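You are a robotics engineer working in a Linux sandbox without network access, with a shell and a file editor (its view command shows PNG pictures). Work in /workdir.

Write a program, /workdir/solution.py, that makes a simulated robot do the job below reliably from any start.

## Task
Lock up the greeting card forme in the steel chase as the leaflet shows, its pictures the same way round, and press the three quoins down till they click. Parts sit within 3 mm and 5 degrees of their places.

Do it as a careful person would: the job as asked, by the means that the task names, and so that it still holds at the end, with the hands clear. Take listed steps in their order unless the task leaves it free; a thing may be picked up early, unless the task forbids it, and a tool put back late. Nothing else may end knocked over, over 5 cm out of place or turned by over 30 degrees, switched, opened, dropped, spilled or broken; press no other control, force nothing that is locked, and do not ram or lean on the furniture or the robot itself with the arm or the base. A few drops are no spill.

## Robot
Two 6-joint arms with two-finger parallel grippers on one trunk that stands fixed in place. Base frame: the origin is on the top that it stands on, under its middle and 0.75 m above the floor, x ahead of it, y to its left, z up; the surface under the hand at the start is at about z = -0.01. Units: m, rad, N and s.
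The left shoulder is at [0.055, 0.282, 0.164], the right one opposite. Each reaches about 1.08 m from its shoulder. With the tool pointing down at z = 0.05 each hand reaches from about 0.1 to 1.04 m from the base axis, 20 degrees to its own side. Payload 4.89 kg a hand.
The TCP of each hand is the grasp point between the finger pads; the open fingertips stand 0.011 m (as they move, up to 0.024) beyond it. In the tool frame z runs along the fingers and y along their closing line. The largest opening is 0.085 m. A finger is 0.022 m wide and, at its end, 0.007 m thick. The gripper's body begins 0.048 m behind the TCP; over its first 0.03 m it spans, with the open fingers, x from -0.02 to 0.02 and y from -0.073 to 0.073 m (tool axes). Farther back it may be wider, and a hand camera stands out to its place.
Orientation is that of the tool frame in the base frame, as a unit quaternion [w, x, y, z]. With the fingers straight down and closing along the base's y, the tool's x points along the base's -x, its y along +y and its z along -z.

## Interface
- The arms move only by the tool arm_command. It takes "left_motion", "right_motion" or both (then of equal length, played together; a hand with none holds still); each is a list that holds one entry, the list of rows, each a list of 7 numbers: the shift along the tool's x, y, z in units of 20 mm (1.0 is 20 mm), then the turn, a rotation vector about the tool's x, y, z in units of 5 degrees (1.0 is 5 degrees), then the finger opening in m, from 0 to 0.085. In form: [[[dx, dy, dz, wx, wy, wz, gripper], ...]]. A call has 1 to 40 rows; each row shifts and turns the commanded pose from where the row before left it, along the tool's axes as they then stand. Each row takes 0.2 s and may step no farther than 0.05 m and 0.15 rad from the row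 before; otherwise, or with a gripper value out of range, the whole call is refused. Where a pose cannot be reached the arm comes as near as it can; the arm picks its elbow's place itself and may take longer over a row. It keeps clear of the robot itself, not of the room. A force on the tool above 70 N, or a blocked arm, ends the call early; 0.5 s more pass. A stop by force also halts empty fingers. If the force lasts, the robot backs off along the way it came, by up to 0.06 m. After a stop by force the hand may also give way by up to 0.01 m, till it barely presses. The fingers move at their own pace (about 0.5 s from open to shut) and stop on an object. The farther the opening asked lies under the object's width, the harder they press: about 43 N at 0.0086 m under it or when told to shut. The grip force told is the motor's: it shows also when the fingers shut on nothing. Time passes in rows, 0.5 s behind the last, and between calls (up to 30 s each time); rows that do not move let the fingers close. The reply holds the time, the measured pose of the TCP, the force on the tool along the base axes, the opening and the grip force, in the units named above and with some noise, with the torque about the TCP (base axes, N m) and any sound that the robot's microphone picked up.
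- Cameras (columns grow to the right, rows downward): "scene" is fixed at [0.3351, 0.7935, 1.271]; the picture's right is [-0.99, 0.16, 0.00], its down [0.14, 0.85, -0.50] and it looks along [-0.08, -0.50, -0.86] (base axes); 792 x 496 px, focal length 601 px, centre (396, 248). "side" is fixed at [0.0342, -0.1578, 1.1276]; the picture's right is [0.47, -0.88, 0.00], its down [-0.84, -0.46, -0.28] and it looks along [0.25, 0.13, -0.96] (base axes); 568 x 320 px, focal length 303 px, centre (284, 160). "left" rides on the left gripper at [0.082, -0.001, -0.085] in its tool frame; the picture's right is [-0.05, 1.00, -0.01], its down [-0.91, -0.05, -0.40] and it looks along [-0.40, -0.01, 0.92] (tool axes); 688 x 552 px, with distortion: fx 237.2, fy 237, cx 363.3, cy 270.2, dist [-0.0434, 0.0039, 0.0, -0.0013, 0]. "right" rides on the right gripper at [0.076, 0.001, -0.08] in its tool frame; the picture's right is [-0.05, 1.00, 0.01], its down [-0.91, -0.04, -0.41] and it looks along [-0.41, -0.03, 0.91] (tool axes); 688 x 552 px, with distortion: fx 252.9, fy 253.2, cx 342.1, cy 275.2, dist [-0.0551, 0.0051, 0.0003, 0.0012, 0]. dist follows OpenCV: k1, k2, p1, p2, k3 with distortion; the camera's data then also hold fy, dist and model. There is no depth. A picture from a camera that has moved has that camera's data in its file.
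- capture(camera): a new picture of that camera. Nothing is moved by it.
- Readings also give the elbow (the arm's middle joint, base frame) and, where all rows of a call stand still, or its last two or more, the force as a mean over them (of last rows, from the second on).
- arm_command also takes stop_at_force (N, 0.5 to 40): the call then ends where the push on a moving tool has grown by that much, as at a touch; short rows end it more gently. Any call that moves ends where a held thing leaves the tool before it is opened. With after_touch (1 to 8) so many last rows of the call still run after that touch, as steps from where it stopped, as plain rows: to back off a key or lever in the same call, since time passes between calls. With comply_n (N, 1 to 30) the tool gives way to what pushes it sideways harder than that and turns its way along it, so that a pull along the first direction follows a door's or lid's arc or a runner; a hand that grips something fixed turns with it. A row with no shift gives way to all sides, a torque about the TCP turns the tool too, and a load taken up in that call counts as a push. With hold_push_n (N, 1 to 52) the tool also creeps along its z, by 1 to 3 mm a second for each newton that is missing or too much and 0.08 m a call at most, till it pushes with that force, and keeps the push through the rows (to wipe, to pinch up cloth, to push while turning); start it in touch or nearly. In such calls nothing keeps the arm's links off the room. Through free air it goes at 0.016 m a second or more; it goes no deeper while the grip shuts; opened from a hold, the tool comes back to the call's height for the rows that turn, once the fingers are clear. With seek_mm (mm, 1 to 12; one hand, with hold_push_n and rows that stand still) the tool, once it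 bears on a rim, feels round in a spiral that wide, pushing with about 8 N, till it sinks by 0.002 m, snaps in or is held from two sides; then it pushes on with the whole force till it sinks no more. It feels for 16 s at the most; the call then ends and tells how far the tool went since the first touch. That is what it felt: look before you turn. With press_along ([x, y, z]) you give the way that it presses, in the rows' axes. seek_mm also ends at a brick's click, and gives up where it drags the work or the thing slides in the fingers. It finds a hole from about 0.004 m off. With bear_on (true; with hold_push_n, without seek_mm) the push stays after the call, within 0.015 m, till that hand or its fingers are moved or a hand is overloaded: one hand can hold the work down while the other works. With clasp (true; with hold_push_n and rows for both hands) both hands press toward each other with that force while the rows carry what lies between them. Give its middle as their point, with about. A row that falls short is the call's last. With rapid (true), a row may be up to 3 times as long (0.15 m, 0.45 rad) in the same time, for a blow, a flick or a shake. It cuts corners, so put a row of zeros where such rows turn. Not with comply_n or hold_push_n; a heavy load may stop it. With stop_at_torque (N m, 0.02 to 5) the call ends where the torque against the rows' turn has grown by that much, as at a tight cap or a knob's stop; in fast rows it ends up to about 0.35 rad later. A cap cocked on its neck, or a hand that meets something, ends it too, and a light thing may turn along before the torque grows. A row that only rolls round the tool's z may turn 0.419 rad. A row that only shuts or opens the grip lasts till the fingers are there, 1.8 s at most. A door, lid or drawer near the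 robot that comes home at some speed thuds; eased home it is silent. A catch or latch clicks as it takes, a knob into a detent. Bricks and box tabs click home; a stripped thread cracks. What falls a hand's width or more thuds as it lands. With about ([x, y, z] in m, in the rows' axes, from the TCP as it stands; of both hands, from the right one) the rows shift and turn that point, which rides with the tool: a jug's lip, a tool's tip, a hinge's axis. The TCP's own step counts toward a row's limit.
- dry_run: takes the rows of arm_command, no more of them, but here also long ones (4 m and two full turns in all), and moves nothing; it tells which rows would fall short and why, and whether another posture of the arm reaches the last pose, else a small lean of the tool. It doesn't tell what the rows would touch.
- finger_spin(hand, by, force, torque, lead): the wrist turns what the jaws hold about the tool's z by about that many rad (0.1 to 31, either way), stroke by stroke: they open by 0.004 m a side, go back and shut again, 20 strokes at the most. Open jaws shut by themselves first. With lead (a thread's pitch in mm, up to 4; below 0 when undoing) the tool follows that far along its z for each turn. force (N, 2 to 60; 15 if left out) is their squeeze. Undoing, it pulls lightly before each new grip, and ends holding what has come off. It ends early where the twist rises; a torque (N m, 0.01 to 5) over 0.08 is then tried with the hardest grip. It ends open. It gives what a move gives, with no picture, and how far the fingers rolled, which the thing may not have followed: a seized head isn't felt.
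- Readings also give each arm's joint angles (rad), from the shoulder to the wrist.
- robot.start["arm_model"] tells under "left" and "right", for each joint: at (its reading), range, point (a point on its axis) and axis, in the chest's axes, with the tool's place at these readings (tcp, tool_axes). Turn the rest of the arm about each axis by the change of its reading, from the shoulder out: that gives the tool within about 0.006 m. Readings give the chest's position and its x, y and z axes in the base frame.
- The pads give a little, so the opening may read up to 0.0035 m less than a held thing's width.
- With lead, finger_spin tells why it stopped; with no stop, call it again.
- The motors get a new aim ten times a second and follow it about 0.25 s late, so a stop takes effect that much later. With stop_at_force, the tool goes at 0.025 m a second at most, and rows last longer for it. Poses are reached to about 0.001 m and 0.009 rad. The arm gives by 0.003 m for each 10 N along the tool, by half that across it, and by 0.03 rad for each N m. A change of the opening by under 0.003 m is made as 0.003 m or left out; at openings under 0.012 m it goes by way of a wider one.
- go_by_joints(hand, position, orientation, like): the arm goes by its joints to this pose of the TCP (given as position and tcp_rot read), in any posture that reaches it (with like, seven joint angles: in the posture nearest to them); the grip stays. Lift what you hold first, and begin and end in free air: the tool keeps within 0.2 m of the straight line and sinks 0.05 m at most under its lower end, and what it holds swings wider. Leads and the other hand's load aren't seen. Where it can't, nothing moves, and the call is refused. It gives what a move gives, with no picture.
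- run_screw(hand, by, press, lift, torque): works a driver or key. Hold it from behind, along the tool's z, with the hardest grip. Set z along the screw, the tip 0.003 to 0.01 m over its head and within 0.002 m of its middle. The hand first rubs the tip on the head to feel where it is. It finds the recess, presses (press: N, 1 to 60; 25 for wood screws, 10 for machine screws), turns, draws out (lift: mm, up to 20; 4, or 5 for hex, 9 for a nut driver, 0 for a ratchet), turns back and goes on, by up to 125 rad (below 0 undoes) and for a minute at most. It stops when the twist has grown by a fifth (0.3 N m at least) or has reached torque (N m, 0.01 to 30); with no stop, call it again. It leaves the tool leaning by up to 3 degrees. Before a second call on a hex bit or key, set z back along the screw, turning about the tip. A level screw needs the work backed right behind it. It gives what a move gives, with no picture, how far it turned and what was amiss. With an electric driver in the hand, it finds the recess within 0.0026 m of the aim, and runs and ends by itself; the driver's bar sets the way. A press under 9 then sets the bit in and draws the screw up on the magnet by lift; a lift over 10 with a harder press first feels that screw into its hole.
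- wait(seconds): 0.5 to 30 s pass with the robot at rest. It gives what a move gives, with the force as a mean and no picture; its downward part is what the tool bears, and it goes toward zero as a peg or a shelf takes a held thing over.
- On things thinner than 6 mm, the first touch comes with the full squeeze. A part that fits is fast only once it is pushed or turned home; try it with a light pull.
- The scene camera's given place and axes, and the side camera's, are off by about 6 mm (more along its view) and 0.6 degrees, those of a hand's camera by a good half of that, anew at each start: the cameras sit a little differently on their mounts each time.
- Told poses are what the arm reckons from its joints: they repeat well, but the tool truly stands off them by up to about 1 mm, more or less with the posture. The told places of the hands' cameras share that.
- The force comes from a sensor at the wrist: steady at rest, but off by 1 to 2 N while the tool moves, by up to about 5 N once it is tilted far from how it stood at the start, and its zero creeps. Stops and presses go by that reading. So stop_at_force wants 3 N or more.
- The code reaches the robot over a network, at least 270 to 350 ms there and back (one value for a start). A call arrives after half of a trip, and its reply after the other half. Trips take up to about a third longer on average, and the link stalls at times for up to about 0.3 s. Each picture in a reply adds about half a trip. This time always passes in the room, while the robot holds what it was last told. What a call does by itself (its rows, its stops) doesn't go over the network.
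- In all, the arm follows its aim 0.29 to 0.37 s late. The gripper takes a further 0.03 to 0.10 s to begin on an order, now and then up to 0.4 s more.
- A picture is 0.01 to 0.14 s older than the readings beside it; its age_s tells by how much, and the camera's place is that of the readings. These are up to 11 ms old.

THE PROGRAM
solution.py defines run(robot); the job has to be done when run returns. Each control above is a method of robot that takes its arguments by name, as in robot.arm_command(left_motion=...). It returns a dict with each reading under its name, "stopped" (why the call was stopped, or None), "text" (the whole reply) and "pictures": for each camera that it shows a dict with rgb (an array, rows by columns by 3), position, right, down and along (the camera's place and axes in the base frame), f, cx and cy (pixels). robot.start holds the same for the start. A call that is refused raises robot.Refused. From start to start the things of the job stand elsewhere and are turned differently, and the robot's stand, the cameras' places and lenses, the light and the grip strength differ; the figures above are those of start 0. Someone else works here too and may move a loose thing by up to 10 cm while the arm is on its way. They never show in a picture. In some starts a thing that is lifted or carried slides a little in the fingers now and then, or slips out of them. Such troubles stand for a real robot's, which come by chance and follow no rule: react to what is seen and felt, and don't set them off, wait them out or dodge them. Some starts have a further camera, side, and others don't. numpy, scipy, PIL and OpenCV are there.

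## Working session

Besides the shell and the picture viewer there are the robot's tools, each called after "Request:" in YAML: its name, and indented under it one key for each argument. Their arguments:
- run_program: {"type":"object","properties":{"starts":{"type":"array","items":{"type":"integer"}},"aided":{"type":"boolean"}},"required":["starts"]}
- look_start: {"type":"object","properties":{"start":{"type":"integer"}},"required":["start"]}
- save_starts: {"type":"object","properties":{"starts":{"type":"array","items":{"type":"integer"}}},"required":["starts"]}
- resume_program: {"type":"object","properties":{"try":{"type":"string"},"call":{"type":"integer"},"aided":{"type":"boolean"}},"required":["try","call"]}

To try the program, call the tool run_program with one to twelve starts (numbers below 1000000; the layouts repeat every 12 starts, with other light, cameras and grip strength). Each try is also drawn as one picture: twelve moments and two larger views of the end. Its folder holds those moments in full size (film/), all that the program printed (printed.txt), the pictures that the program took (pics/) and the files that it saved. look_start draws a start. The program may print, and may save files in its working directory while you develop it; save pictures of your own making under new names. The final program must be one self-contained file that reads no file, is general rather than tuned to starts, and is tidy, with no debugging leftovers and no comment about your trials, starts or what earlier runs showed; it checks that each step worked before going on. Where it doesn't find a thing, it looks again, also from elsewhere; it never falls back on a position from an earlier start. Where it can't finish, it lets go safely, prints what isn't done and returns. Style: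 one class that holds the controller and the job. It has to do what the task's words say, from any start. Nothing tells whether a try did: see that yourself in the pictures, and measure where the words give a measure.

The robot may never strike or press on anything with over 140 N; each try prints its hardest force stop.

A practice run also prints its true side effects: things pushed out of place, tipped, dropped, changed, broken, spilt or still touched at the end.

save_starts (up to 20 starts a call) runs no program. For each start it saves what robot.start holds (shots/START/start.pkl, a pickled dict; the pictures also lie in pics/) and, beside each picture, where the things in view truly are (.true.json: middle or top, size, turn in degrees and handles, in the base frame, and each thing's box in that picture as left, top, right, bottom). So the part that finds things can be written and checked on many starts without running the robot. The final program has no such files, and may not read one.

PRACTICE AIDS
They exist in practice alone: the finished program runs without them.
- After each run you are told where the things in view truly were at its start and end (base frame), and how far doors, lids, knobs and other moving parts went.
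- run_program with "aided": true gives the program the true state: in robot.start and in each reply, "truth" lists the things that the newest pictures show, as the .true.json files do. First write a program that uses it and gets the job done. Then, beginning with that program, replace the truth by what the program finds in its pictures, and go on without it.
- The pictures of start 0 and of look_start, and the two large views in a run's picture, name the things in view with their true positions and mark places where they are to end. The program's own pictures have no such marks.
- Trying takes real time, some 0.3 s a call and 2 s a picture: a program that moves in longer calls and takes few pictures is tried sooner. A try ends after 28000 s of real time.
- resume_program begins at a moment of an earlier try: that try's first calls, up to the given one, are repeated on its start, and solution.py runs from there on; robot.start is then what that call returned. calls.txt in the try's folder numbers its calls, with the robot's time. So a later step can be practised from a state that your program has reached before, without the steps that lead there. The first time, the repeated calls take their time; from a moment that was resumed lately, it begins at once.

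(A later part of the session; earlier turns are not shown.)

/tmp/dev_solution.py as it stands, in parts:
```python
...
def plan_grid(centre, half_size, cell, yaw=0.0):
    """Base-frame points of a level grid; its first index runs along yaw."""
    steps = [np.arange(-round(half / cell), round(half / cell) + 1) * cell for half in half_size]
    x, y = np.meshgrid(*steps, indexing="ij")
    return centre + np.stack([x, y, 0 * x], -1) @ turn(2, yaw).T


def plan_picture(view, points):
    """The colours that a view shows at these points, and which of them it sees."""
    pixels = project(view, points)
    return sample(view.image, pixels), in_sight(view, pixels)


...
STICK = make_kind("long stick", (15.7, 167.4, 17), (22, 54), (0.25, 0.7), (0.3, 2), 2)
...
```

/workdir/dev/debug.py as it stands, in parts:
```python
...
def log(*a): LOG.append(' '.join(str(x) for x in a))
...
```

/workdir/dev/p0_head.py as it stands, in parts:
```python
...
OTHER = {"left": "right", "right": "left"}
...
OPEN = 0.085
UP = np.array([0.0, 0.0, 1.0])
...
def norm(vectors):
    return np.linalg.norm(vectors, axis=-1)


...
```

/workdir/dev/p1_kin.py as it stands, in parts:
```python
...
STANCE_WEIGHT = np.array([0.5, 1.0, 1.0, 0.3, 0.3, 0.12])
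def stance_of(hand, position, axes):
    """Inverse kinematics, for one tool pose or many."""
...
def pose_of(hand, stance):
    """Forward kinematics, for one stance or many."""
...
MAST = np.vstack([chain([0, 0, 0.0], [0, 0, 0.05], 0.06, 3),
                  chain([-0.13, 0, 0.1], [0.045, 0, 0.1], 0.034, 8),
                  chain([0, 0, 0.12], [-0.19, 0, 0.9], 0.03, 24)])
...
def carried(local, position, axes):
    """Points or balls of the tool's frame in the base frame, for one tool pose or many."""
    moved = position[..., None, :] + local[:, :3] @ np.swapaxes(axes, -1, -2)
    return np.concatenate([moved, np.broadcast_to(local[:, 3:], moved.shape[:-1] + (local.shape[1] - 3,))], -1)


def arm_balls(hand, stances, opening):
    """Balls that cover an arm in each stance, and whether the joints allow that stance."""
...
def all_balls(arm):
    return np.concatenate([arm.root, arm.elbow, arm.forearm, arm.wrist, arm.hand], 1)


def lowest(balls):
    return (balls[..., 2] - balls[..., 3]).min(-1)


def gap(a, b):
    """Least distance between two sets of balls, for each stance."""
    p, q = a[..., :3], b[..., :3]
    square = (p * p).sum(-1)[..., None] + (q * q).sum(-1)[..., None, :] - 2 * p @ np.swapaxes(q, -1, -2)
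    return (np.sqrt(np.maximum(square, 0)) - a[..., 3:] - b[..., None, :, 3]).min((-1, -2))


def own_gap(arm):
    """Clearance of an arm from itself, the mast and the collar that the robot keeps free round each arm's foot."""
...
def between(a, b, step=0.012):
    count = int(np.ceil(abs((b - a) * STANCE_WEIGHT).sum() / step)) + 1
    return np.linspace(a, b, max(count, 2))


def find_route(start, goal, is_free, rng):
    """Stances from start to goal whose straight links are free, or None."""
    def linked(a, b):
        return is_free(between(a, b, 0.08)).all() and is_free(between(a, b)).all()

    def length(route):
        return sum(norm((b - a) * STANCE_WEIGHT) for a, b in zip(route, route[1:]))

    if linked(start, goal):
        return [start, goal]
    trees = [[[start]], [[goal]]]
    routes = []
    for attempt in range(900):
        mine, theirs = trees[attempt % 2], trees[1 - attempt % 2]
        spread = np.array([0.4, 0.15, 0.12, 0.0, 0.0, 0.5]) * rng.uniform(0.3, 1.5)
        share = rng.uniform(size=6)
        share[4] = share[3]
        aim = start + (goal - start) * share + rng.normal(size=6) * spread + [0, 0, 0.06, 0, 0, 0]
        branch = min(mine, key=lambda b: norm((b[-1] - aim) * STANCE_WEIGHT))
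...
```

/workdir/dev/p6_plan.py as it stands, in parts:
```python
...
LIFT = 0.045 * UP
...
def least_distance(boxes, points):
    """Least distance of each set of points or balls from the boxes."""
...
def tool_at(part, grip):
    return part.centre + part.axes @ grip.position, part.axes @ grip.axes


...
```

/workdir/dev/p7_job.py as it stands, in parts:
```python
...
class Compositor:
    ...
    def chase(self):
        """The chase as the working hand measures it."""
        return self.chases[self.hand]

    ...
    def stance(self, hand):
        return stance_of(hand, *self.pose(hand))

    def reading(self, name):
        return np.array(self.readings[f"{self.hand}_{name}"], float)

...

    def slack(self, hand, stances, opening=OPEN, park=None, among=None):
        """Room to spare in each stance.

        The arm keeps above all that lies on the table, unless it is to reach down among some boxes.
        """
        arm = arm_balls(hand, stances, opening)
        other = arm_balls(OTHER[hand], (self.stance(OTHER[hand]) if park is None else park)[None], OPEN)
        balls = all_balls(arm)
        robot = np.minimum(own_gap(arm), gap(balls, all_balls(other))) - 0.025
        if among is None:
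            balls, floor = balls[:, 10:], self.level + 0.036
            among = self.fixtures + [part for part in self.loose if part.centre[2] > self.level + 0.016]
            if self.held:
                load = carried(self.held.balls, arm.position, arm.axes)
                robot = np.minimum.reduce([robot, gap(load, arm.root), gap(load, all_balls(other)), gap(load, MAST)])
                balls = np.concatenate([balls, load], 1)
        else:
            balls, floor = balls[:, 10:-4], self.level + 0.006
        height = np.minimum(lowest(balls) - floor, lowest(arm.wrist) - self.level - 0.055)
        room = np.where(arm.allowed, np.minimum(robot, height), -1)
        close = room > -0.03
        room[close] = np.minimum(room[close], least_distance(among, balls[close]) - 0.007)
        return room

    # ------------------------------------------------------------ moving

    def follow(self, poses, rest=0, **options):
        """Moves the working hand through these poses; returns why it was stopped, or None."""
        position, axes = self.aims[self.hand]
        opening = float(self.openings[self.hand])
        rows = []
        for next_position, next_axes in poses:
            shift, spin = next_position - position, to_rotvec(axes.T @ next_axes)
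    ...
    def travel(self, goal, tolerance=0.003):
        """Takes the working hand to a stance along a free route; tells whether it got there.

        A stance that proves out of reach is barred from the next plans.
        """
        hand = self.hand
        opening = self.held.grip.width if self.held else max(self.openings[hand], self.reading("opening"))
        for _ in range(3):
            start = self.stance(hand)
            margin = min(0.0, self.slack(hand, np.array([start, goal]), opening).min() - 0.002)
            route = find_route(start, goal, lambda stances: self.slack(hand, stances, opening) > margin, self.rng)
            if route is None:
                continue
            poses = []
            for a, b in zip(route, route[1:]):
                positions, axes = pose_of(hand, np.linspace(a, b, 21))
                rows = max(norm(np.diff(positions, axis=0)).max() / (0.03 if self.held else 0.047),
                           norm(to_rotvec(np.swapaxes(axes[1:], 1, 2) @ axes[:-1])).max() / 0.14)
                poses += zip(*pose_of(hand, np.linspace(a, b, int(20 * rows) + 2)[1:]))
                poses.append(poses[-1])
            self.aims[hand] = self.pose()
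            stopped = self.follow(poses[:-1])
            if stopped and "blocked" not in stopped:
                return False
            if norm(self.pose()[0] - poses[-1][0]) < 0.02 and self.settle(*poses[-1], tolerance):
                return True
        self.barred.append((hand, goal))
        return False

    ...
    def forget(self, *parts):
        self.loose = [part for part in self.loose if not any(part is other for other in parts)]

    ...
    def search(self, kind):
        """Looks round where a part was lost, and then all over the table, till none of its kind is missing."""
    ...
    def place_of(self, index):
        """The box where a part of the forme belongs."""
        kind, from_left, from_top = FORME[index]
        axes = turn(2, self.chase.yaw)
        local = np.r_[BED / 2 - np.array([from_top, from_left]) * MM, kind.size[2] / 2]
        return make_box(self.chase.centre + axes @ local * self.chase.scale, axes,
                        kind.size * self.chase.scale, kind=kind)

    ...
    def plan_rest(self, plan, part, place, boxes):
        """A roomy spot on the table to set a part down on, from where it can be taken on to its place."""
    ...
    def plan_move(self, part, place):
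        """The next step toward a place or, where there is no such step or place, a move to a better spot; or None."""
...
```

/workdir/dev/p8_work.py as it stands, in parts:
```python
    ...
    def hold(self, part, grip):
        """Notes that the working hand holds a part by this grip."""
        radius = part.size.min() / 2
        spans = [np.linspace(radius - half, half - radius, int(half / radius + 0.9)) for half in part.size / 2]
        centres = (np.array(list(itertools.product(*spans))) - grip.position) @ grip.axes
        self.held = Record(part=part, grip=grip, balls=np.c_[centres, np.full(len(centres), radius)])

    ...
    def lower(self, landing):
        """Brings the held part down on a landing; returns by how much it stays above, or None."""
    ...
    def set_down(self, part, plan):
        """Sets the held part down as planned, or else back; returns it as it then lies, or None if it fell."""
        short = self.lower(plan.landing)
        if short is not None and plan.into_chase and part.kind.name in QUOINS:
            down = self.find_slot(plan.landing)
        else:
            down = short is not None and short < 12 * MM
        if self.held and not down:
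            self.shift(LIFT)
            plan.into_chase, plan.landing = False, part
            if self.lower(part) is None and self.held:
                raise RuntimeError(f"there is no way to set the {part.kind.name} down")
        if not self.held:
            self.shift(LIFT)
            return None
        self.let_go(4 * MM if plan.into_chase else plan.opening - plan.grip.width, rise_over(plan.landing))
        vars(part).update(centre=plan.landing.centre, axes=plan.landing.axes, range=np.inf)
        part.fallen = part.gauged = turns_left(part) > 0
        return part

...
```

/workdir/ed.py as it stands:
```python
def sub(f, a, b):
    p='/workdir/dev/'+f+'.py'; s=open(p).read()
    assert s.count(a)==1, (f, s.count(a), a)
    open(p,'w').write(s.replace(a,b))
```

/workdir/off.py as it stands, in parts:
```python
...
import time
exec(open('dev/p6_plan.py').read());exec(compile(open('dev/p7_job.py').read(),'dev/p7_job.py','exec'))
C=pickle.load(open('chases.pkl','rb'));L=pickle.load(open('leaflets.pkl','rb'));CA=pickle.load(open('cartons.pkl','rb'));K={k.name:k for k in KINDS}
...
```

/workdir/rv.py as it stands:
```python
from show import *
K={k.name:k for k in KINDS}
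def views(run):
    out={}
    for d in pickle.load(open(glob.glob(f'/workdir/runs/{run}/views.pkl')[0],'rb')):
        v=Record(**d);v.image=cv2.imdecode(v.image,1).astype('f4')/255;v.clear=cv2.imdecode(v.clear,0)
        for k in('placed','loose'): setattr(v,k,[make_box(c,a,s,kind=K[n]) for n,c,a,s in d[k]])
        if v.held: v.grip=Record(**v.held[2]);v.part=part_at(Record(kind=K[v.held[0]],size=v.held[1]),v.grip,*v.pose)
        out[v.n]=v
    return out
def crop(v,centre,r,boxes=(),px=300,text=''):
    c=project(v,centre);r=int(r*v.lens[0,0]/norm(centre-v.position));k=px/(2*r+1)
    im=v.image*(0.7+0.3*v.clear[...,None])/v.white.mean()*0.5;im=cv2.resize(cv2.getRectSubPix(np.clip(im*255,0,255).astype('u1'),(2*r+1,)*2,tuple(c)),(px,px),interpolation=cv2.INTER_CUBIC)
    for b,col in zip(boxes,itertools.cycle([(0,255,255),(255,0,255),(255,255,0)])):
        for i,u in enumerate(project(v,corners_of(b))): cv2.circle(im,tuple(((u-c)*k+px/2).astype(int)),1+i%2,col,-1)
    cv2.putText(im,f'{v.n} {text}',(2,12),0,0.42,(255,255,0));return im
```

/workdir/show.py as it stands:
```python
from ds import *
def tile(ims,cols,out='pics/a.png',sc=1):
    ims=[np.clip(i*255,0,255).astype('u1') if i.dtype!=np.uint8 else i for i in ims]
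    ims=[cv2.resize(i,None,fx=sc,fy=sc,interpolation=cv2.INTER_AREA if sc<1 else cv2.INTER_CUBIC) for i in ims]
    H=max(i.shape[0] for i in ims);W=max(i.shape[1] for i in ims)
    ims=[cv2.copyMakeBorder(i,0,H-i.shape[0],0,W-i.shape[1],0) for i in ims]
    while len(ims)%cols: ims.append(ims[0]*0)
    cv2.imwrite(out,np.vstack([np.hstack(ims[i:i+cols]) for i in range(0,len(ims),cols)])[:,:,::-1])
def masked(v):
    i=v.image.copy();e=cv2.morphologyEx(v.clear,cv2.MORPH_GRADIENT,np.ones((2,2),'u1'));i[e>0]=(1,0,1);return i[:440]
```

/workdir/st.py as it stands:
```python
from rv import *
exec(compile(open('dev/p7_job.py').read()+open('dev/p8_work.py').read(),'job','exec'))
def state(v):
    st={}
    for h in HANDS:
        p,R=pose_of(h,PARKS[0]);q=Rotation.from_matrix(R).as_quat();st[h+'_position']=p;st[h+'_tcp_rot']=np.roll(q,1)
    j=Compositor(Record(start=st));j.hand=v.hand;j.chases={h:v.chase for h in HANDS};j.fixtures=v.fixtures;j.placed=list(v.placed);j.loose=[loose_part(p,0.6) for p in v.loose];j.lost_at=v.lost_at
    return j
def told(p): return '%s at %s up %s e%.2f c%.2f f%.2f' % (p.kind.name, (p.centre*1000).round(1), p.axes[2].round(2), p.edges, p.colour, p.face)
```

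```bash
cd /workdir && cat > ends.py <<'E'
import sys
from rv import *
ims=[]
for d in sorted(glob.glob(f'runs/{sys.argv[1]}_start*')):
    V=views(d.split('/')[1]);v=V[sorted(V)[-2]]
    im,seen=plan_picture(v,plan_grid(v.chase.centre+0.021*UP,(0.095,0.125),0.0007,v.chase.yaw))
    im=np.clip(im[::-1,::-1]/v.white.mean()*0.5*255,0,255).astype('u1').copy();cv2.putText(im,d[-3:],(2,14),0,0.5,(255,255,0));ims.append(im)
tile(ims,4)
E
python ends.py 031; for a in "300 215 250" "301 340 372" "305 72 160" "307 138 170" "308 292 316" "310 248 280"; do set -- $a; echo "== $1"; awk -v a=$2 -v b=$3 '$1>=a && $1<=b' runs/031_start$1/log.txt | grep -v WIDE | sed 's/score //; s/sight //; s/, / /g' | cut -c1-110; done
```

```text
== 300
 216 r lower short 17.9 
 224 r shifted SHIFTED [] 
 240 r locate exam side stick at [499.3 322.8 -0.9] up [0. 0. 1.] e0.62 c0.90 f0.50 n5 
 240 r look_round ROUND [303.8 6.8] long stick 3/4 (9s)
== 301
 341 l pick True open-width 0.1 rolled False 
 344 l lower short 13.8 
 349 l lower short 6.2 
 357 l shifted SHIFTED [] 
 363 l look_round ROUND [199.1 -101.1] long stick 3/4 (5s)
 365 l look_closely long stick True [543.9 128.7 -1.4] 0.96 cost 4.8 
 369 l pick True open-width 0.1 rolled False 
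 371 l lower short 3.4 
== 305
  73 r push 1 True [1.6 1.2] 
  75 r measure True 0.96 1.00 at [61.4 20.9] yaw 0.0 
  75 r seat 0 True [-0.2 0.3] 
  77 r look_closely lantern die True [372.2 -293.0 6.1] 0.96 cost 1.5 
  81 r pick True open-width 0.1 rolled False 
  82 REPLY stopped in row 16 (right hand): the held thing left the tool; the commanded pose is now the measure
  82 r travel FAILED [-0.72  0.48  0.32  0.   -0.    0.85] got [-0.51  0.43  0.32  0.    0.01  1.43] 
  82 r lower LOST 
  99 r locate exam lantern die at [405.6 -145.3 6.5] up [-0. -0.  1.] e0.42 c0.89 f0.90 n5 
  99 r look_round ROUND [369.8 -92.9] lantern die 2/2 (13s)
  99 r look_closely lantern die True [405.6 -145.3 6.5] 1.32 cost 1.5 
 103 r pick True open-width -0.0 rolled False 
 105 r lower short 15.3 
 108 r lower short 0.0 
 122 r measure False 0.96 1.00 at [61.4 20.9] yaw 0.0 
 122 r shifted SHIFTED [0] 
 128 r measure False 0.96 1.00 at [61.4 20.9] yaw 0.0 
 128 r seat 0 False [-0.2 0.3] 
 134 r look_round ROUND [338.7 12.1] lantern die 2/3 (10s)
 134 r choose STRAY long stick True of 1 
 134 r plan_move REST long stick turns 0 swing 0.0 to [348.7 -335.1 3.6] (3s)
 144 r locate exam long stick at [336.1 -52.5 9.0] up [-0.  0.  1.] e0.56 c0.63 f0.50 n5 (4s)
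 144 r look_closely long stick True [336.1 -52.5 9.0] 1.13 cost 4.1 (5s)
 148 r pick True open-width -0.3 rolled False 
 150 r lower short -0.0 
 154 r measure True 0.96 1.00 at [42.8 15.1] yaw 0.2 
 160 r push 0 True [1.3 -5.5] 
== 307
 140 r lower short 12.4 
 146 r lower short 44.9 
 154 r shifted SHIFTED [] 
 160 r look_round ROUND [294.9 -32.5] big die 1/2 (10s)
 162 r look_closely big die True [101.5 281.4 1.5] 0.95 cost 3.0 
 166 r pick True open-width 0.2 rolled False 
 169 r lower short 0.4 
== 308
 292 r pick True open-width -0.1 rolled False 
 294 r lower short 13.0 
 298 r lower short 12.2 
 308 r measure True 0.83 1.00 at [-16.3 91.6] yaw 0.1 
 308 r shifted SHIFTED [] 
 314 r look_round ROUND [268.5 -175.4] coin die 1/2 (5s)
== 310
 248 r pick True open-width 0.0 rolled False 
 251 r lower short 29.1 
 255 r lower short 29.1 
 263 r shifted SHIFTED [] 
 269 r look_round ROUND [257.6 81.2] long die 1/2 (6s)
 271 r look_closely long die True [52.9 290.1 9.5] 0.91 cost 2.5 
 275 r pick True open-width 0.0 rolled False 
 276 REPLY stopped in row 10 (right hand): the held thing left the tool; the commanded pose is now the measure
 276 r travel FAILED [-1.04  0.58  0.31  0.21  0.13  2.6 ] got [-1.08  0.5   0.33 -0.15 -0.04  0.57] 
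 276 r lower LOST 
```

View /workdir/pics/a.png

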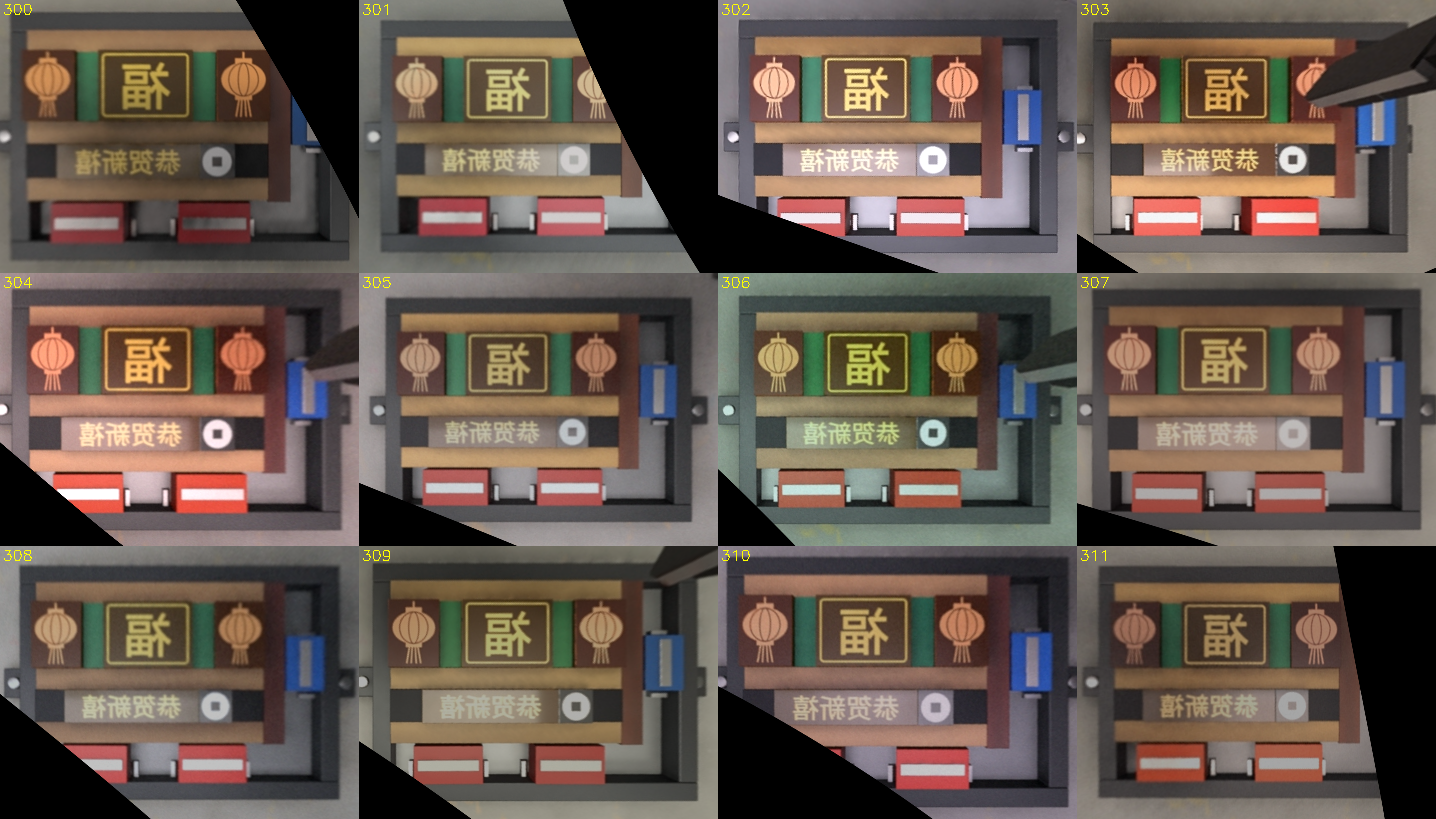

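```bash
cd /workdir && for a in "307 128 170" "306 120 145" "309 170 196" "300 208 250"; do set -- $a; echo "== $1"; awk -v a=$2 -v b=$3 '$1>=a && $1<=b' runs/031_start$1/log.txt | grep -v WIDE | sed 's/score //; s/sight //; s/, / /g' | cut -c1-200; done; sed -n 135,150p runs/031_start307/calls.txt | tr '\n' ';'; grep -h "lower short" runs/031*/log.txt runs/026*/log.txt runs/022*/log.txt| awk '{print $5}' | sort -n | tail -42 | tr '\n' ' '
```

```text
== 307
 129 r push 0 True [1.5 1.4] 
 131 r measure True 0.96 1.00 at [34.3 61.6] yaw 0.5 
 131 r seat 2 True [0.4 -0.3] 
 133 r look_closely big die True [92.3 295.0 1.5] 0.91 cost 3.0 
 137 r pick True open-width 0.1 rolled False 
 140 r lower short 12.4 
 146 r lower short 44.9 
 154 r shifted SHIFTED [] 
 160 r look_round ROUND [294.9 -32.5] big die 1/2 (10s)
 162 r look_closely big die True [101.5 281.4 1.5] 0.95 cost 3.0 
 166 r pick True open-width 0.2 rolled False 
 169 r lower short 0.4 
== 306
 121 l measure True 0.94 0.88 at [32.9 59.6] yaw -0.5 
 121 l seat 2 True [0.8 0.9] 
 124 r look_closely big die True [350.3 -457.0 1.3] 0.96 cost 2.3 
 130 r pick False open-width 20.0 rolled False 
 132 r look_closely big die False [350.3 -457.0 1.3] 0.96 cost 1.8 
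 134 r look_closely big die True [296.6 -464.8 1.3] 0.97 cost 2.5 
 138 r pick True open-width -0.0 rolled False 
 141 r lower short -0.7 
 145 r measure True 0.93 1.00 at [11.2 16.6] yaw 0.0 
== 309
 171 l push 0 True [1.4 1.6] 
 173 l measure True 0.96 1.00 at [33.9 -17.1] yaw 0.0 
 173 l seat 4 True [0.3 0.7] 
 175 l look_closely lantern die True [183.0 -355.9 2.4] 0.92 cost 4.7 
 180 l pick False open-width 20.2 rolled False 
 184 l look_closely lantern die False [183.0 -355.9 2.4] 0.92 cost 4.7 
 186 l look_closely lantern die True [267.9 -354.4 2.4] 0.96 cost 2.7 
 190 l pick True open-width 0.3 rolled False 
 193 l lower short -0.2 
== 300
 208 REPLY None [''] ['the left upper arm leant on something up to 49 N']
 210 r lower short 19.4 
 216 r lower short 17.9 
 224 r shifted SHIFTED [] 
 240 r locate exam side stick at [499.3 322.8 -0.9] up [0. 0. 1.] e0.62 c0.90 f0.50 n5 
 240 r look_round ROUND [303.8 6.8] long stick 3/4 (9s)
135 380.9 s arm_command;136 382.4 s arm_command;137 384.8 s arm_command;138 389.1 s arm_command;139 390.5 s arm_command;140 393.5 s arm_command;141 394.7 s arm_command;142 399.1 s arm_command;143 400.4 s arm_command;144 401.7 s arm_command;145 403.1 s arm_command;146 404.4 s arm_command;147 407.2 s arm_command;148 408.3 s arm_command;149 411.2 s arm_command;150 411.5 s capture;4.1 4.6 5.9 6.2 6.5 6.8 7.4 7.8 10.7 10.8 11.0 11.1 11.3 11.5 11.8 11.9 12.0 12.1 12.2 12.4 12.4 12.5 13.0 13.2 13.2 13.5 13.7 13.7 13.8 14.9 15.3 16.4 17.9 19.4 26.7 29.1 29.1 40.1 40.1 43.7 44.1 44.9 
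```

```bash
cd /workdir && grep -E "leant|struck|knock|bump|ram" runs/*/log.txt | cut -c1-220; echo; grep -h REPLY runs/03*/log.txt runs/02[256]*/log.txt | sed -E 's/^ *[0-9]+ //; s/[0-9.]+/N/g' | cut -c1-230 | sort | uniq -c | sort -rn | head -30; awk '$1>=195 && $1<=212' runs/031_start300/log.txt | cut -c1-200
```

```text
runs/014_start3/log.txt: 304 REPLY stopped in row 13 (right hand): the arm was blocked (forearm on something outside); the commanded pose is now the measured one {'the right forearm leant on something, up to 73 N': '', '
runs/031_start300/log.txt: 208 REPLY None [''] ['the left upper arm leant on something, up to 49 N']

    103 REPLY None ["row N (row N: the arm would meet the robot's body; short by N m and N rad)"] []
     94 REPLY None ['snap'] []
     77 REPLY stopped in row N (left hand): the arm was blocked (arm near the robot's body); the commanded pose is now the measured one ["row N (row N: the arm would meet the robot's body; short by N m and N rad)"] []
     16 REPLY stopped in row N (right hand): the held thing left the tool; the commanded pose is now the measured one [] []
     10 REPLY stopped in row N (left hand): the arm was blocked (arm near the robot's body); the commanded pose is now the measured one [] []
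      9 REPLY stopped in row N (left hand): the held thing left the tool; the commanded pose is now the measured one [] []
      9 REPLY None [] []
      5 REPLY stopped in row N (right hand): the force on the tool changed by as much as was asked; the commanded pose now lies on the row's line, as far along as the tool got ['snap'] []
      5 REPLY stopped in row N (left hand): the force on the tool changed by as much as was asked; the commanded pose now lies on the row's line, as far along as the tool got ['snap'] []
      3 REPLY None ['snap'] ['head pan, tilt: [-N, N]']
      2 REPLY stopped in row N (right hand): the force on the tool passed its limit at N N (the readings are from after the stop); the commanded pose is now the measured one ['snap'] []
      1 REPLY None ['pop'] []
      1 REPLY None [''] ['the left upper arm leant on something, up to N N']
 195 r push 0 True [1.6, 2.4] 
 197 r measure True score 0.96 sight 1.00 at [35.3, -44.0] yaw -0.2 
 197 r seat 5 True [0.4, 1.2] 
 203 r look_closely long stick True [225.9, 461.5, -1.4] score 0.95 cost 7.8 (4s)
 207 r pick True open-width -0.2 rolled False 
 208 REPLY None [''] ['the left upper arm leant on something, up to 49 N']
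 210 r lower short 19.4 
```

```bash
cd /workdir && export OMP_NUM_THREADS=1 && cat > t27.py <<'E'
from st import *
V=views('031_start300');v=V[203];j=state(v)
p=min([p for p in j.loose if p.kind is STICK],key=lambda p:norm(p.centre[:2]-[.226,.461]))
P=j.plan_move(p,j.place_of(6));print(P.hand,P.park,P.cost,P.into_chase,P.grip.position,P.grip.aside,P.axes[:,2])
q=pose_of('left',P.park);j.readings['left_position']=q[0];j.readings['left_tcp_rot']=np.roll(Rotation.from_matrix(q[1]).as_quat(),1)
j.forget(p);j.hold(p,P.grip)
a=stance_of('right',P.position+LIFT,P.axes);pos,ax=tool_at(P.landing,P.grip);b=stance_of('right',pos+LIFT,ax)
print(a.round(2),b.round(2),j.slack('right',np.array([a,b]),P.grip.width))
m=min(0,j.slack('right',np.array([a,b]),P.grip.width).min()-.002)
other=arm_balls('left',P.park[None],OPEN)
for seed in range(4):
    r=find_route(a,b,lambda s:j.slack('right',s,P.grip.width)>m,np.random.default_rng(seed))
    S=np.vstack([between(x,y,0.03) for x,y in zip(r,r[1:])]);arm=arm_balls('right',S,P.grip.width);load=carried(j.held.balls,arm.position,arm.axes)
    print(len(r),'load',(gap(load,all_balls(other))*1000).round()[:14],'arm',(gap(all_balls(arm),all_balls(other))*1000).round()[:14])
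tile([V[203].image[:440]],1)
E
python t27.py; cat > solution.py <<'E'
import cv2
def run(robot):
    s = robot.start
    print(s.get('right_position'), s.get('right_tcp_rot'), s.get('left_position'), s.get('left_joint angles'), s.get('right_joint angles'))
    print([l for l in s['text'].split('\n') if not l.startswith(('left','right','chest'))])
    p = robot.capture(camera='scene')['pictures']['scene']; cv2.imwrite('peek.png', p['rgb'][..., ::-1])
E
```

```text
right [2.   0.5  0.68 0.   0.   0.  ] 7.775 True [-1.46383839e-17 -8.26671784e-02  1.97555689e-02] [0. 0. 0.] [-0.09405123  0.67511908 -0.73168887]
[-1.06  0.65  0.24 -0.64 -0.42  2.64] [-0.15  0.28  0.25 -0.01 -0.75  1.58] [0.00231226 0.00731766]
3 load [ 48.  50.  57.  66.  78.  93. 109. 127. 146. 166. 186. 206. 227. 247.] arm [ 27.  44.  63.  82. 103. 124. 145. 166. 186. 203. 221. 239. 257. 275.]
3 load [ 48.  49.  50.  52.  56.  62.  69.  78.  88.  99. 110. 122. 134. 146.] arm [ 27.  45.  62.  79.  95. 112. 128. 145. 161. 176. 192. 207. 222. 236.]
3 load [ 48.  50.  56.  64.  75.  88. 103. 119. 137. 156. 175. 195. 214. 235.] arm [ 27.  43.  59.  77.  96. 116. 136. 156. 177. 198. 219. 239. 260. 281.]
3 load [48. 39. 31. 22. 14.  9.  2.  2. 12. 23. 34. 45. 57. 70.] arm [ 27.  39.  51.  64.  78.  90. 101. 101. 114. 127. 139. 151. 163. 175.]
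```

Request:
resume_program:
  try: "031_start300"
  call: 207

```text
start 300: the program ran to its end; ended at 569 s after 1 calls; force stops 0; side effects: fo stick2 is still touched; picture: runs/032_start300/film.png
truly, at the start (base frame, m): long wooden stick middle [0.185, 0.17, -0.001], turned 83.0 degrees; copper lantern die middle [0.237, -0.478, 0.002], turned -96.0 degrees; green spacer middle [0.459, -0.072, 0.0], turned 102.0 degrees; big brass die middle [0.296, -0.325, 0.002], turned -115.0 degrees; green spacer middle [0.229, 0.246, 0.0], turned 175.0 degrees; copper lantern die middle [0.375, -0.179, 0.002], turned -116.0 degrees; long wooden stick middle [0.444, 0.071, -0.001], turned -60.0 degrees; black quad middle [0.339, -0.368, 0.0], turned 80.0 degrees; long brass die middle [0.296, -0.216, 0.002], turned 149.0 degrees; small coin die middle [0.101, -0.001, 0.002], turned -111.0 degrees; black quad middle [0.195, -0.329, 0.0], turned -17.0 degrees; long wooden stick middle [0.226, 0.461, -0.001], turned -82.0 degrees; dark side stick middle [0.5, 0.323, -0.001], turned -74.0 degrees; red spring quoin middle [0.462, -0.325, 0.0], turned -135.0 degrees; red spring quoin middle [0.186, 0.298, 0.0], turned 2.0 degrees; blue spring quoin middle [0.488, -0.26, 0.0], turned 118.0 degrees
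truly, at the end (base frame, m): long wooden stick middle [0.369, 0.016, 0.004], turned -82.0 degrees; copper lantern die middle [0.347, -0.055, 0.007], turned -82.0 degrees; green spacer middle [0.331, 0.053, 0.005], turned 98.0 degrees; big brass die middle [0.337, 0.012, 0.007], turned -82.0 degrees; green spacer middle [0.342, -0.028, 0.005], turned 98.0 degrees; copper lantern die middle [0.327, 0.079, 0.007], turned -82.0 degrees; long wooden stick middle [0.444, 0.071, -0.001], turned -60.0 degrees; black quad middle [0.339, -0.368, 0.0], turned 80.0 degrees; long brass die middle [0.296, -0.216, 0.002], turned 149.0 degrees; small coin die middle [0.101, -0.001, 0.002], turned -111.0 degrees; black quad middle [0.195, -0.329, 0.0], turned -17.0 degrees; long wooden stick middle [0.227, 0.461, 0.044], turned -82.0 degrees; dark side stick middle [0.5, 0.323, -0.001], turned -74.0 degrees; red spring quoin middle [0.462, -0.325, 0.0], turned -135.0 degrees; red spring quoin middle [0.186, 0.298, 0.0], turned 2.0 degrees; blue spring quoin middle [0.488, -0.26, 0.0], turned 118.0 degrees
[0.2371, 0.3794, 0.0627] [-0.277, 0.609, 0.704, 0.239] [-0.0295, 0.9297, 0.4374] [-2.007, 0.044, 0.0, 1.293, 1.337, 1.571, 0.0] [1.063, 0.791, 0.0, 1.587, 3.012, 1.143, 2.632]
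['clock: 568.5']
```

```bash
cd /workdir && grep -B3 -A3 -E "lower short (4[0-4]|26)" runs/026*/log.txt runs/022*/log.txt | sed 's/score //; s/sight //; s/, / /g; s/runs.//; s/.log.txt//' | cut -c1-150; cat > e1.py <<'E'
from ed import sub
s = open('dev/p7_job.py').read()
old = s[s.index("    def slack(self, hand"):s.index("    # ------------------------------------------------------------ moving")]
sub('p7_job', old, '''    def rooms(self, hand, stances, opening=OPEN, park=None, among=None):
        """Room to spare in each stance: in the joints, toward the robot, the table and things, and for the load.

        The arm keeps above all that lies on the table, unless it is to reach down among some boxes.
        """
        arm = arm_balls(hand, stances, opening)
        other = all_balls(arm_balls(OTHER[hand], (self.stance(OTHER[hand]) if park is None else park)[None], OPEN))
        balls, rooms = all_balls(arm), np.ones((6, len(stances)))
        joints, robot, table, things, load_robot, load_table = rooms
        joints[~arm.allowed] = -np.inf
        robot[:] = np.minimum(own_gap(arm), gap(balls, other)) - 0.025
        if among is None:
            balls, floor = balls[:, 10:], self.level + 0.036
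            among = self.fixtures + [part for part in self.loose if part.centre[2] > self.level + 0.016]
            if self.held:
                load = carried(self.held.balls, arm.position, arm.axes)
                load_robot[:] = np.min([gap(load, links) for links in (arm.root, arm.forearm, other, MAST)], 0) - 0.035
                load_table[:] = lowest(load) - self.level - 0.07
                balls = np.concatenate([balls, load], 1)
        else:
            balls, floor = balls[:, 10:-4], self.level + 0.006
        table[:] = np.minimum(lowest(balls) - floor, lowest(arm.wrist) - self.level - 0.055)
        hopeful = np.minimum(robot, table) > -0.03
        things[hopeful] = least_distance(among, balls[hopeful]) - 0.007
        return rooms

    def slack(self, *arguments):
        """The least of these rooms."""
        return self.rooms(*arguments).min(0)

    def plan_route(self, goal, slope):
        """A free route for the working hand, or None. Room that its ends lack has to be won back at a slope."""
        opening = self.held.grip.width if self.held else max(self.openings[self.hand], self.reading("opening"))
        ends = np.array([self.stance(self.hand), goal])
        at_ends = self.rooms(self.hand, ends, opening)[:, None] - 0.002

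        def is_free(stances):
            needed = (at_ends + slope * norm((stances[:, None] - ends) * STANCE_WEIGHT)).min(-1)
            return (self.rooms(self.hand, stances, opening) >= np.minimum(0, needed)).all(0)

        return find_route(*ends, is_free, self.rng)

''')
sub('p7_job', """        opening = self.held.grip.width if self.held else max(self.openings[hand], self.reading("opening"))
        for _ in range(3):
            start = self.stance(hand)
            margin = min(0.0, self.slack(hand, np.array([start, goal]), opening).min() - 0.002)
            route = find_route(start, goal, lambda stances: self.slack(hand, stances, opening) > margin, self.rng)
""", """        for slope in (0.3, 0.15, 0.0):
            route = self.plan_route(goal, slope)
""")
sub('p1_kin', """    if linked(start, goal):
        return [start, goal]
""", """    higher = np.array([0, 0, 0.04, 0, 0, 0])
    for route in ([start, goal], [start, start + higher, goal + higher, goal]):
        if all(map(linked, route, route[1:])):
            return route
""")
sub('p8_work', '''"""Sets the held part down as planned, or else back; returns it as it then lies, or None if it fell."""''',
 '''"""Sets the held part down as planned, or else aside; returns it as it then lies, or None if it fell."""''')
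sub('p8_work', """            plan.into_chase, plan.landing = False, part
            if self.lower(part) is None and self.held:""", """            plan.into_chase, plan.landing = False, self.plan_rest(plan, part, None, self.things()) or part
            if self.lower(plan.landing) is None and self.held:""")
E
python e1.py; grep -n "slack(" dev/p*.py
```

```text
026_start202- 248 l seat 7 True [1.1 0.3] 
026_start202- 254 r look_closely long die True [53.2 280.4 9.4] 0.92 cost 3.0 
026_start202- 258 r pick True open-width 0.1 rolled False 
026_start202: 261 r lower short 26.7 
026_start202: 267 r lower short 40.1 
026_start202- 275 r shifted SHIFTED [] 
026_start202- 281 r look_closely long die False [53.2 280.4 9.4] 0.92 cost 2.5 
026_start202- 287 r locate WIDE long die at [25.4 281.5 10.1] up [-0.18 -0.03 -0.98] e0.63 c0.85 f0.26 n3 
--
026_start206- 126 l look_closely big die True [107.7 -297.8 4.5] 0.91 cost 3.5 
026_start206- 131 l pick True open-width 0.0 rolled False 
026_start206- 134 l lower short 11.8 
026_start206: 140 l lower short 43.7 
026_start206- 148 l shifted SHIFTED [] 
026_start206- 150 l look_closely big die False [107.7 -297.8 4.5] 0.91 cost 3.0 
026_start206- 152 l look_closely big die True [103.0 -268.8 4.5] 0.90 cost 2.0 
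--
026_start211- 179 r look_closely big die True [91.5 294.8 1.4] 0.90 cost 3.0 
026_start211- 184 r pick True open-width 0.1 rolled False 
026_start211- 187 r lower short 16.4 
026_start211: 193 r lower short 40.1 
026_start211- 201 r shifted SHIFTED [] 
026_start211- 203 r look_closely big die True [93.3 287.5 1.4] 0.90 cost 3.0 
026_start211- 207 r pick True open-width 0.2 rolled False 
--
022_start110- 129 l look_closely big die True [107.0 -298.2 5.0] 0.91 cost 3.5 
022_start110- 133 l pick True open-width -0.1 rolled False 
022_start110- 137 l lower short 12.5 
022_start110: 144 l lower short 44.1 
022_start110- 152 l shifted SHIFTED [] 
022_start110- 156 l look_closely big die False [107.0 -298.2 5.0] 0.91 cost 3.0 
022_start110- 172 l locate exam green spacer at [361.2 -217.5 3.2] up [-0.  0.  1.] e0.60 c0.91 f0.50 n5 
dev/p7_job.py:101:    def slack(self, *arguments):
dev/p7_job.py:232:        free = np.flatnonzero(self.slack(self.hand, stances) > 0.004)
dev/p7_job.py:391:        free = self.slack(hand, below, opening, park, boxes) > 0
dev/p7_job.py:392:        free[free] = self.slack(hand, above[free], opening, park, boxes) > 0
dev/p8_work.py:23:            if attempt == 0 and self.slack(self.hand, above[None])[0] > 0 and self.travel(above):
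```

```bash
cd /workdir && cat > t28.py <<'E'
import glob,re
for f in sorted(glob.glob('runs/0[123]*/log.txt')):
    s=int(re.search(r'start(\d+)',f)[1]);last=None
    for l in open(f):
        if 'look_closely' in l: last=l
        m=re.search(r'lower short (\S+)',l)
        if m and last:
            c=re.search(r'\[(\S+), (\S+),',last);x,y=float(c[1]),float(c[2])
            near=((x-60)**2+(abs(y)-420)**2)**.5
            if float(m[1])>6 or near<150: print(f[5:8],s,s%12,re.sub(r'look_closely|True|score \S+','',last.strip())[:62],'near',round(near),'short',m[1])
            last=None
E
python t28.py
```

```text
014 16 4 124 l  blue quoin  [191.8, 191.7, 7.1]  cost 1.7 near 264 short 6.7
014 16 4 244 l  red quoin  [374.6, -192.8, 7.1]  cost 1.7 near 388 short 6.7
014 3 3 298 r  green spacer  [328.3, 27.0, 2.5]  cost 1.5 near 476 short 21.2
017 0 0 550 r  blue quoin  [488.1, -259.5, 0.1]  cost 2.0 near 457 short 12.7
017 11 11 492 l  blue quoin  [434.3, 315.2, 4.0]  cost 1.7 near 389 short 10.8
017 14 2 124 l  big die  [108.5, -297.3, 4.8]  cost 3.2 near 132 short 16.2
020 25 1 190 l  lantern die  [163.8, -361.1, 1.6]  cost 4.7 near 119 short -0.1
020 27 3 470 r  red quoin  [199.5, 178.3, 2.3]  cost 1.7 near 279 short 10.2
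020 27 3 493 r  red quoin  [154.0, -494.3, 3.2]  cost 6.2 near 120 short 0.2
020 28 4 279 r  coin die  [36.9, -111.9, 9.4]  cost 1.5 near 309 short 13.2
020 29 5 299 r  black quad  [204.5, -422.8, 4.4]  cost 5.0 near 145 short -0.6
020 31 7 161 r  big die  [92.6, 294.5, 0.9]  cost 3.0 near 130 short 12.5
020 32 8 305 r  black quad  [98.5, -306.0, 1.3]  cost 5.3 near 120 short 0.3
020 33 9 83 r  lantern die  [182.7, -356.4, 2.5]  cost 4.7 near 138 short 0.3
020 33 9 406 r  blue quoin  [200.4, -432.2, 0.4]  cost 4.7 near 141 short 0.3
020 50 2 132 l  big die  [108.1, -298.1, 5.1]  cost 3.0 near 131 short 13.8
020 50 2 185 l  big die  [86.1, -274.2, 4.3]  cost 2.1 near 148 short 0.3
020 50 2 545 r  black quad  [156.6, 375.6, 2.2]  cost 4.5 near 106 short -0.3
020 50 2 651 r  red quoin  [64.2, 276.3, 2.1]  cost 3.0 near 144 short 0.4
020 50 2 686 r  blue quoin  [419.5, 40.6, 2.2]  cost 1.7 near 523 short 13.1
022 100 4 417 r  blue quoin  [170.2, 139.6, 6.9]  cost 1.7 near 301 short 12.4
022 101 5 331 r  black quad  [204.2, -422.6, 4.2]  cost 5.0 near 144 short -0.9
022 102 6 410 r  blue quoin  [410.1, 139.7, -1.0]  cost 1.7 near 448 short 11.9
022 103 7 155 r  big die  [92.4, 294.7, 1.0]  cost 3.0 (5s) near 129 short 1.4
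022 104 8 322 r  black quad  [98.6, -305.9, 1.6]  cost 5.3 (3s) near 120 short 0.7
022 104 8 433 r  red quoin  [226.6, 343.6, 1.5]  cost 3.2 near 183 short 13.7
022 104 8 452 r  blue quoin  [345.9, 119.4, 1.5]  cost 1.7 near 415 short 13.5
022 105 9 451 r  blue quoin  [200.2, -431.9, 0.7]  cost 4.7 near 141 short 2.0
022 109 1 100 l  green spacer  [133.6, -309.7, -0.3]  cost 2.8 near 133 short -0.4
022 109 1 183 l  lantern die  [166.5, -360.8, 1.7]  cost 4.7 near 122 short 0.7
022 110 2 129 l  big die  [107.0, -298.2, 5.0]  cost 3.5 near 131 short 12.5
022 110 2 238 l  big die  [90.8, -274.8, 5.5]  cost 2.7 (4s) near 148 short -0.1
022 111 3 409 r  red quoin  [153.9, -494.2, 3.1]  cost 5.2 near 120 short 0.2
022 111 3 420 r  red quoin  [334.7, -492.6, 3.0]  cost 3.0 near 284 short 6.5
022 111 3 439 l  blue quoin  [138.9, -168.3, 3.1]  cost 2.2 near 264 short 11.0
025 104 8 321 r  black quad  [98.6, -305.9, 1.5]  cost 5.3 near 120 short 0.8
025 104 8 522 r  red quoin  [226.6, 343.8, 1.1]  cost 3.5 near 183 short 13.6
025 110 2 136 l  big die  [107.1, -298.3, 5.0]  cost 3.5 near 130 short 16.7
025 110 2 272 l  black quad  [149.9, 371.0, 2.9]  cost 5.8 near 102 short -0.4
025 110 2 467 r  red quoin  [65.7, 277.0, 3.0]  cost 2.1 near 143 short -0.5
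025 123 3 441 r  red quoin  [199.6, 177.9, 3.1]  cost 2.2 near 279 short 11.8
025 123 3 459 r  red quoin  [153.9, -493.6, 3.1]  cost 4.7 near 119 short -0.4
026 200 8 300 r  black quad  [98.3, -305.9, 1.0]  cost 5.3 near 120 short 0.5
026 200 8 419 r  blue quoin  [345.5, 119.2, 1.1]  cost 1.7 near 415 short 10.7
026 202 10 254 r  long die  [53.2, 280.4, 9.4]  cost 3.0 near 140 short 26.7
026 202 10 299 l  long die  [27.2, 281.4, 8.6]  cost 1.2 near 142 short -3.4
026 203 11 125 l  big die  [441.6, -327.8, 5.8]  cost 1.5 near 393 short 6.8
026 203 11 397 l  blue quoin  [433.9, 315.3, 3.9]  cost 1.7 near 388 short 11.3
026 204 0 384 l  red quoin  [462.3, -324.0, 0.3]  cost 1.7 near 414 short 13.2
026 205 1 107 l  green spacer  [133.9, -310.2, 0.2]  cost 2.8 near 132 short -0.0
026 205 1 175 l  lantern die  [166.2, -360.3, 2.2]  cost 4.7 near 122 short 0.2
026 206 2 126 l  big die  [107.7, -297.8, 4.5]  cost 3.5 near 131 short 11.8
026 206 2 330 l  black quad  [149.1, 370.9, 2.4]  cost 6.3 near 102 short 0.2
026 206 2 438 r  red quoin  [64.9, 275.6, 3.0]  cost 2.1 near 144 short 0.4
026 207 3 415 r  red quoin  [154.2, -493.9, 2.8]  cost 4.7 (4s) near 120 short 0.0
026 208 4 519 r  blue quoin  [187.2, 188.8, 7.3]  cost 2.2 near 264 short 14.9
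026 209 5 293 r  black quad  [204.1, -421.8, 4.3]  cost 5.0 near 144 short -0.5
026 209 5 385 r  red quoin  [130.9, -128.9, 4.4]  cost 1.7 near 300 short 11.1
026 211 7 179 r  big die  [91.5, 294.8, 1.4]  cost 3.0 near 129 short 16.4
026 211 7 203 r  big die  [93.3, 287.5, 1.4]  cost 3.0 near 137 short 0.3
027 201 9 79 r  lantern die  [182.8, -356.5, 2.2]  cost 4.7 near 138 short -0.7
030 201 9 234 r  lantern die  [189.0, -349.1, 2.4]  cost 4.2 near 147 short 1.2
031 300 0 203 r  long stick  [225.9, 461.5, -1.4]  cost 7.8 (4s) near 171 short 19.4
031 300 0 441 l  red quoin  [462.1, -323.0, -0.3]  cost 1.7 near 414 short 11.5
031 301 1 99 l  green spacer  [131.9, -309.5, -0.4]  cost 2.8 near 132 short 0.3
031 301 1 177 l  lantern die  [164.0, -360.1, 1.6]  cost 4.7 near 120 short -0.3
031 301 1 337 l  long stick  [543.6, 127.9, -1.4]  cost 4.8 near 565 short 13.8
031 301 1 441 r  red quoin  [248.7, 289.0, -0.3]  cost 2.2 near 230 short 13.2
031 302 2 145 l  big die  [108.2, -298.0, 4.8]  cost 3.5 near 131 short 2.0
031 302 2 321 l  black quad  [150.1, 370.8, 2.8]  cost 6.0 near 103 short 0.1
031 302 2 357 l  long stick  [345.8, 402.8, 1.8]  cost 4.8 near 286 short 7.4
031 302 2 410 r  red quoin  [65.1, 276.2, 2.9]  cost 4.3 near 144 short 2.6
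031 303 3 255 r  long die  [262.7, -488.4, 4.9]  cost 3.4 near 214 short 7.8
031 303 3 425 l  red quoin  [157.2, -503.7, 2.8]  cost 5.6 near 128 short -0.1
031 303 3 478 l  blue quoin  [139.1, -167.8, 3.0]  cost 2.2 near 264 short 12.0
031 305 5 99 r  lantern die  [405.6, -145.3, 6.5]  cost 1.5 near 441 short 15.3
031 305 5 402 r  black quad  [204.3, -421.9, 4.1]  cost 5.0 near 144 short -0.4
031 305 5 488 r  red quoin  [130.4, -130.0, 4.2]  cost 1.7 near 298 short 10.8
031 307 7 133 r  big die  [92.3, 295.0, 1.5]  cost 3.0 near 129 short 12.4
031 307 7 162 r  big die  [101.5, 281.4, 1.5]  cost 3.0 near 145 short 0.4
031 308 8 227 r  black quad  [99.5, -305.2, 0.9]  cost 4.5 near 121 short -1.0
031 308 8 287 r  coin die  [208.0, -364.3, 2.9]  cost 4.0 (4s) near 158 short 13.0
031 308 8 504 r  red quoin  [226.2, 344.7, 1.0]  cost 3.5 near 182 short 12.1
031 309 9 418 r  blue quoin  [200.1, -432.0, 0.3]  cost 4.7 near 141 short -0.8
031 310 10 244 r  long die  [53.3, 280.4, 9.5]  cost 2.5 near 140 short 29.1
031 310 10 451 l  red quoin  [61.5, -164.3, 7.3]  cost 2.7 near 256 short 13.7
```

```bash
cd /workdir && cat > solution.py <<'E'
import cv2, numpy as np
def run(robot):
    s = robot.start
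    print(s.get('right_position'), s.get('right_tcp_rot'), s.get('right_opening'), s.get('right_contact_force'), s.get('right_ft_torque'), s.get('right_grip_force'))
    print([l for l in s['text'].split('\n') if not l.startswith(('left','right','chest'))])
    a = [robot.capture(camera=c)['pictures'][c]['rgb'][:496, :, ::-1] for c in ('scene', 'right')]; cv2.imwrite('peek.png', np.hstack(a))
E
```

```text
(no output)
```

Request:
resume_program:
  try: "031_start307"
  call: 137

```text
start 307: the program ran to its end; ended at 386 s after 2 calls; force stops 0; side effects: fo luck is still touched; picture: runs/033_start307/film.png
truly, at the start (base frame, m): long wooden stick middle [0.342, 0.251, -0.001], turned 85.0 degrees; copper lantern die middle [0.117, 0.101, 0.002], turned 92.0 degrees; green spacer middle [0.138, -0.113, 0.0], turned 33.0 degrees; big brass die middle [0.092, 0.295, 0.002], turned -129.0 degrees; green spacer middle [0.03, 0.193, 0.0], turned 12.0 degrees; copper lantern die middle [0.241, -0.518, 0.002], turned -28.0 degrees; long wooden stick middle [0.185, 0.243, -0.001], turned -98.0 degrees; black quad middle [0.186, -0.328, 0.0], turned 144.0 degrees; long brass die middle [0.225, 0.154, 0.002], turned 88.0 degrees; small coin die middle [0.237, -0.399, 0.002], turned -149.0 degrees; black quad middle [0.392, 0.039, 0.0], turned 136.0 degrees; long wooden stick middle [0.448, 0.224, -0.001], turned 131.0 degrees; dark side stick middle [0.363, -0.207, -0.001], turned 121.0 degrees; red spring quoin middle [0.318, -0.307, 0.0], turned 113.0 degrees; red spring quoin middle [0.249, 0.282, 0.0], turned -61.0 degrees; blue spring quoin middle [0.182, -0.207, 0.0], turned -92.0 degrees
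truly, at the end (base frame, m): long wooden stick middle [0.327, -0.033, 0.004], turned -91.0 degrees; copper lantern die middle [0.296, 0.033, 0.007], turned -91.0 degrees; green spacer middle [0.296, 0.007, 0.005], turned -91.0 degrees; big brass die middle [0.093, 0.292, 0.034], turned -130.0 degrees; green spacer middle [0.03, 0.193, 0.0], turned 12.0 degrees; copper lantern die middle [0.241, -0.518, 0.002], turned -28.0 degrees; long wooden stick middle [0.185, 0.243, -0.001], turned -98.0 degrees; black quad middle [0.186, -0.328, 0.0], turned 144.0 degrees; long brass die middle [0.225, 0.154, 0.002], turned 88.0 degrees; small coin die middle [0.237, -0.399, 0.002], turned -149.0 degrees; black quad middle [0.392, 0.039, 0.0], turned 136.0 degrees; long wooden stick middle [0.448, 0.224, -0.001], turned 131.0 degrees; dark side stick middle [0.363, -0.207, -0.001], turned 121.0 degrees; red spring quoin middle [0.318, -0.307, 0.0], turned 113.0 degrees; red spring quoin middle [0.249, 0.282, 0.0], turned -61.0 degrees; blue spring quoin middle [0.182, -0.207, 0.0], turned -92.0 degrees
[0.1008, 0.2861, 0.0508] [-0.026, 0.934, -0.339, -0.11] 0.0636 [4.8, -1.6, -21.1] [-0.78, -0.13, -0.19] 35.4
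['clock: 384.8']
```

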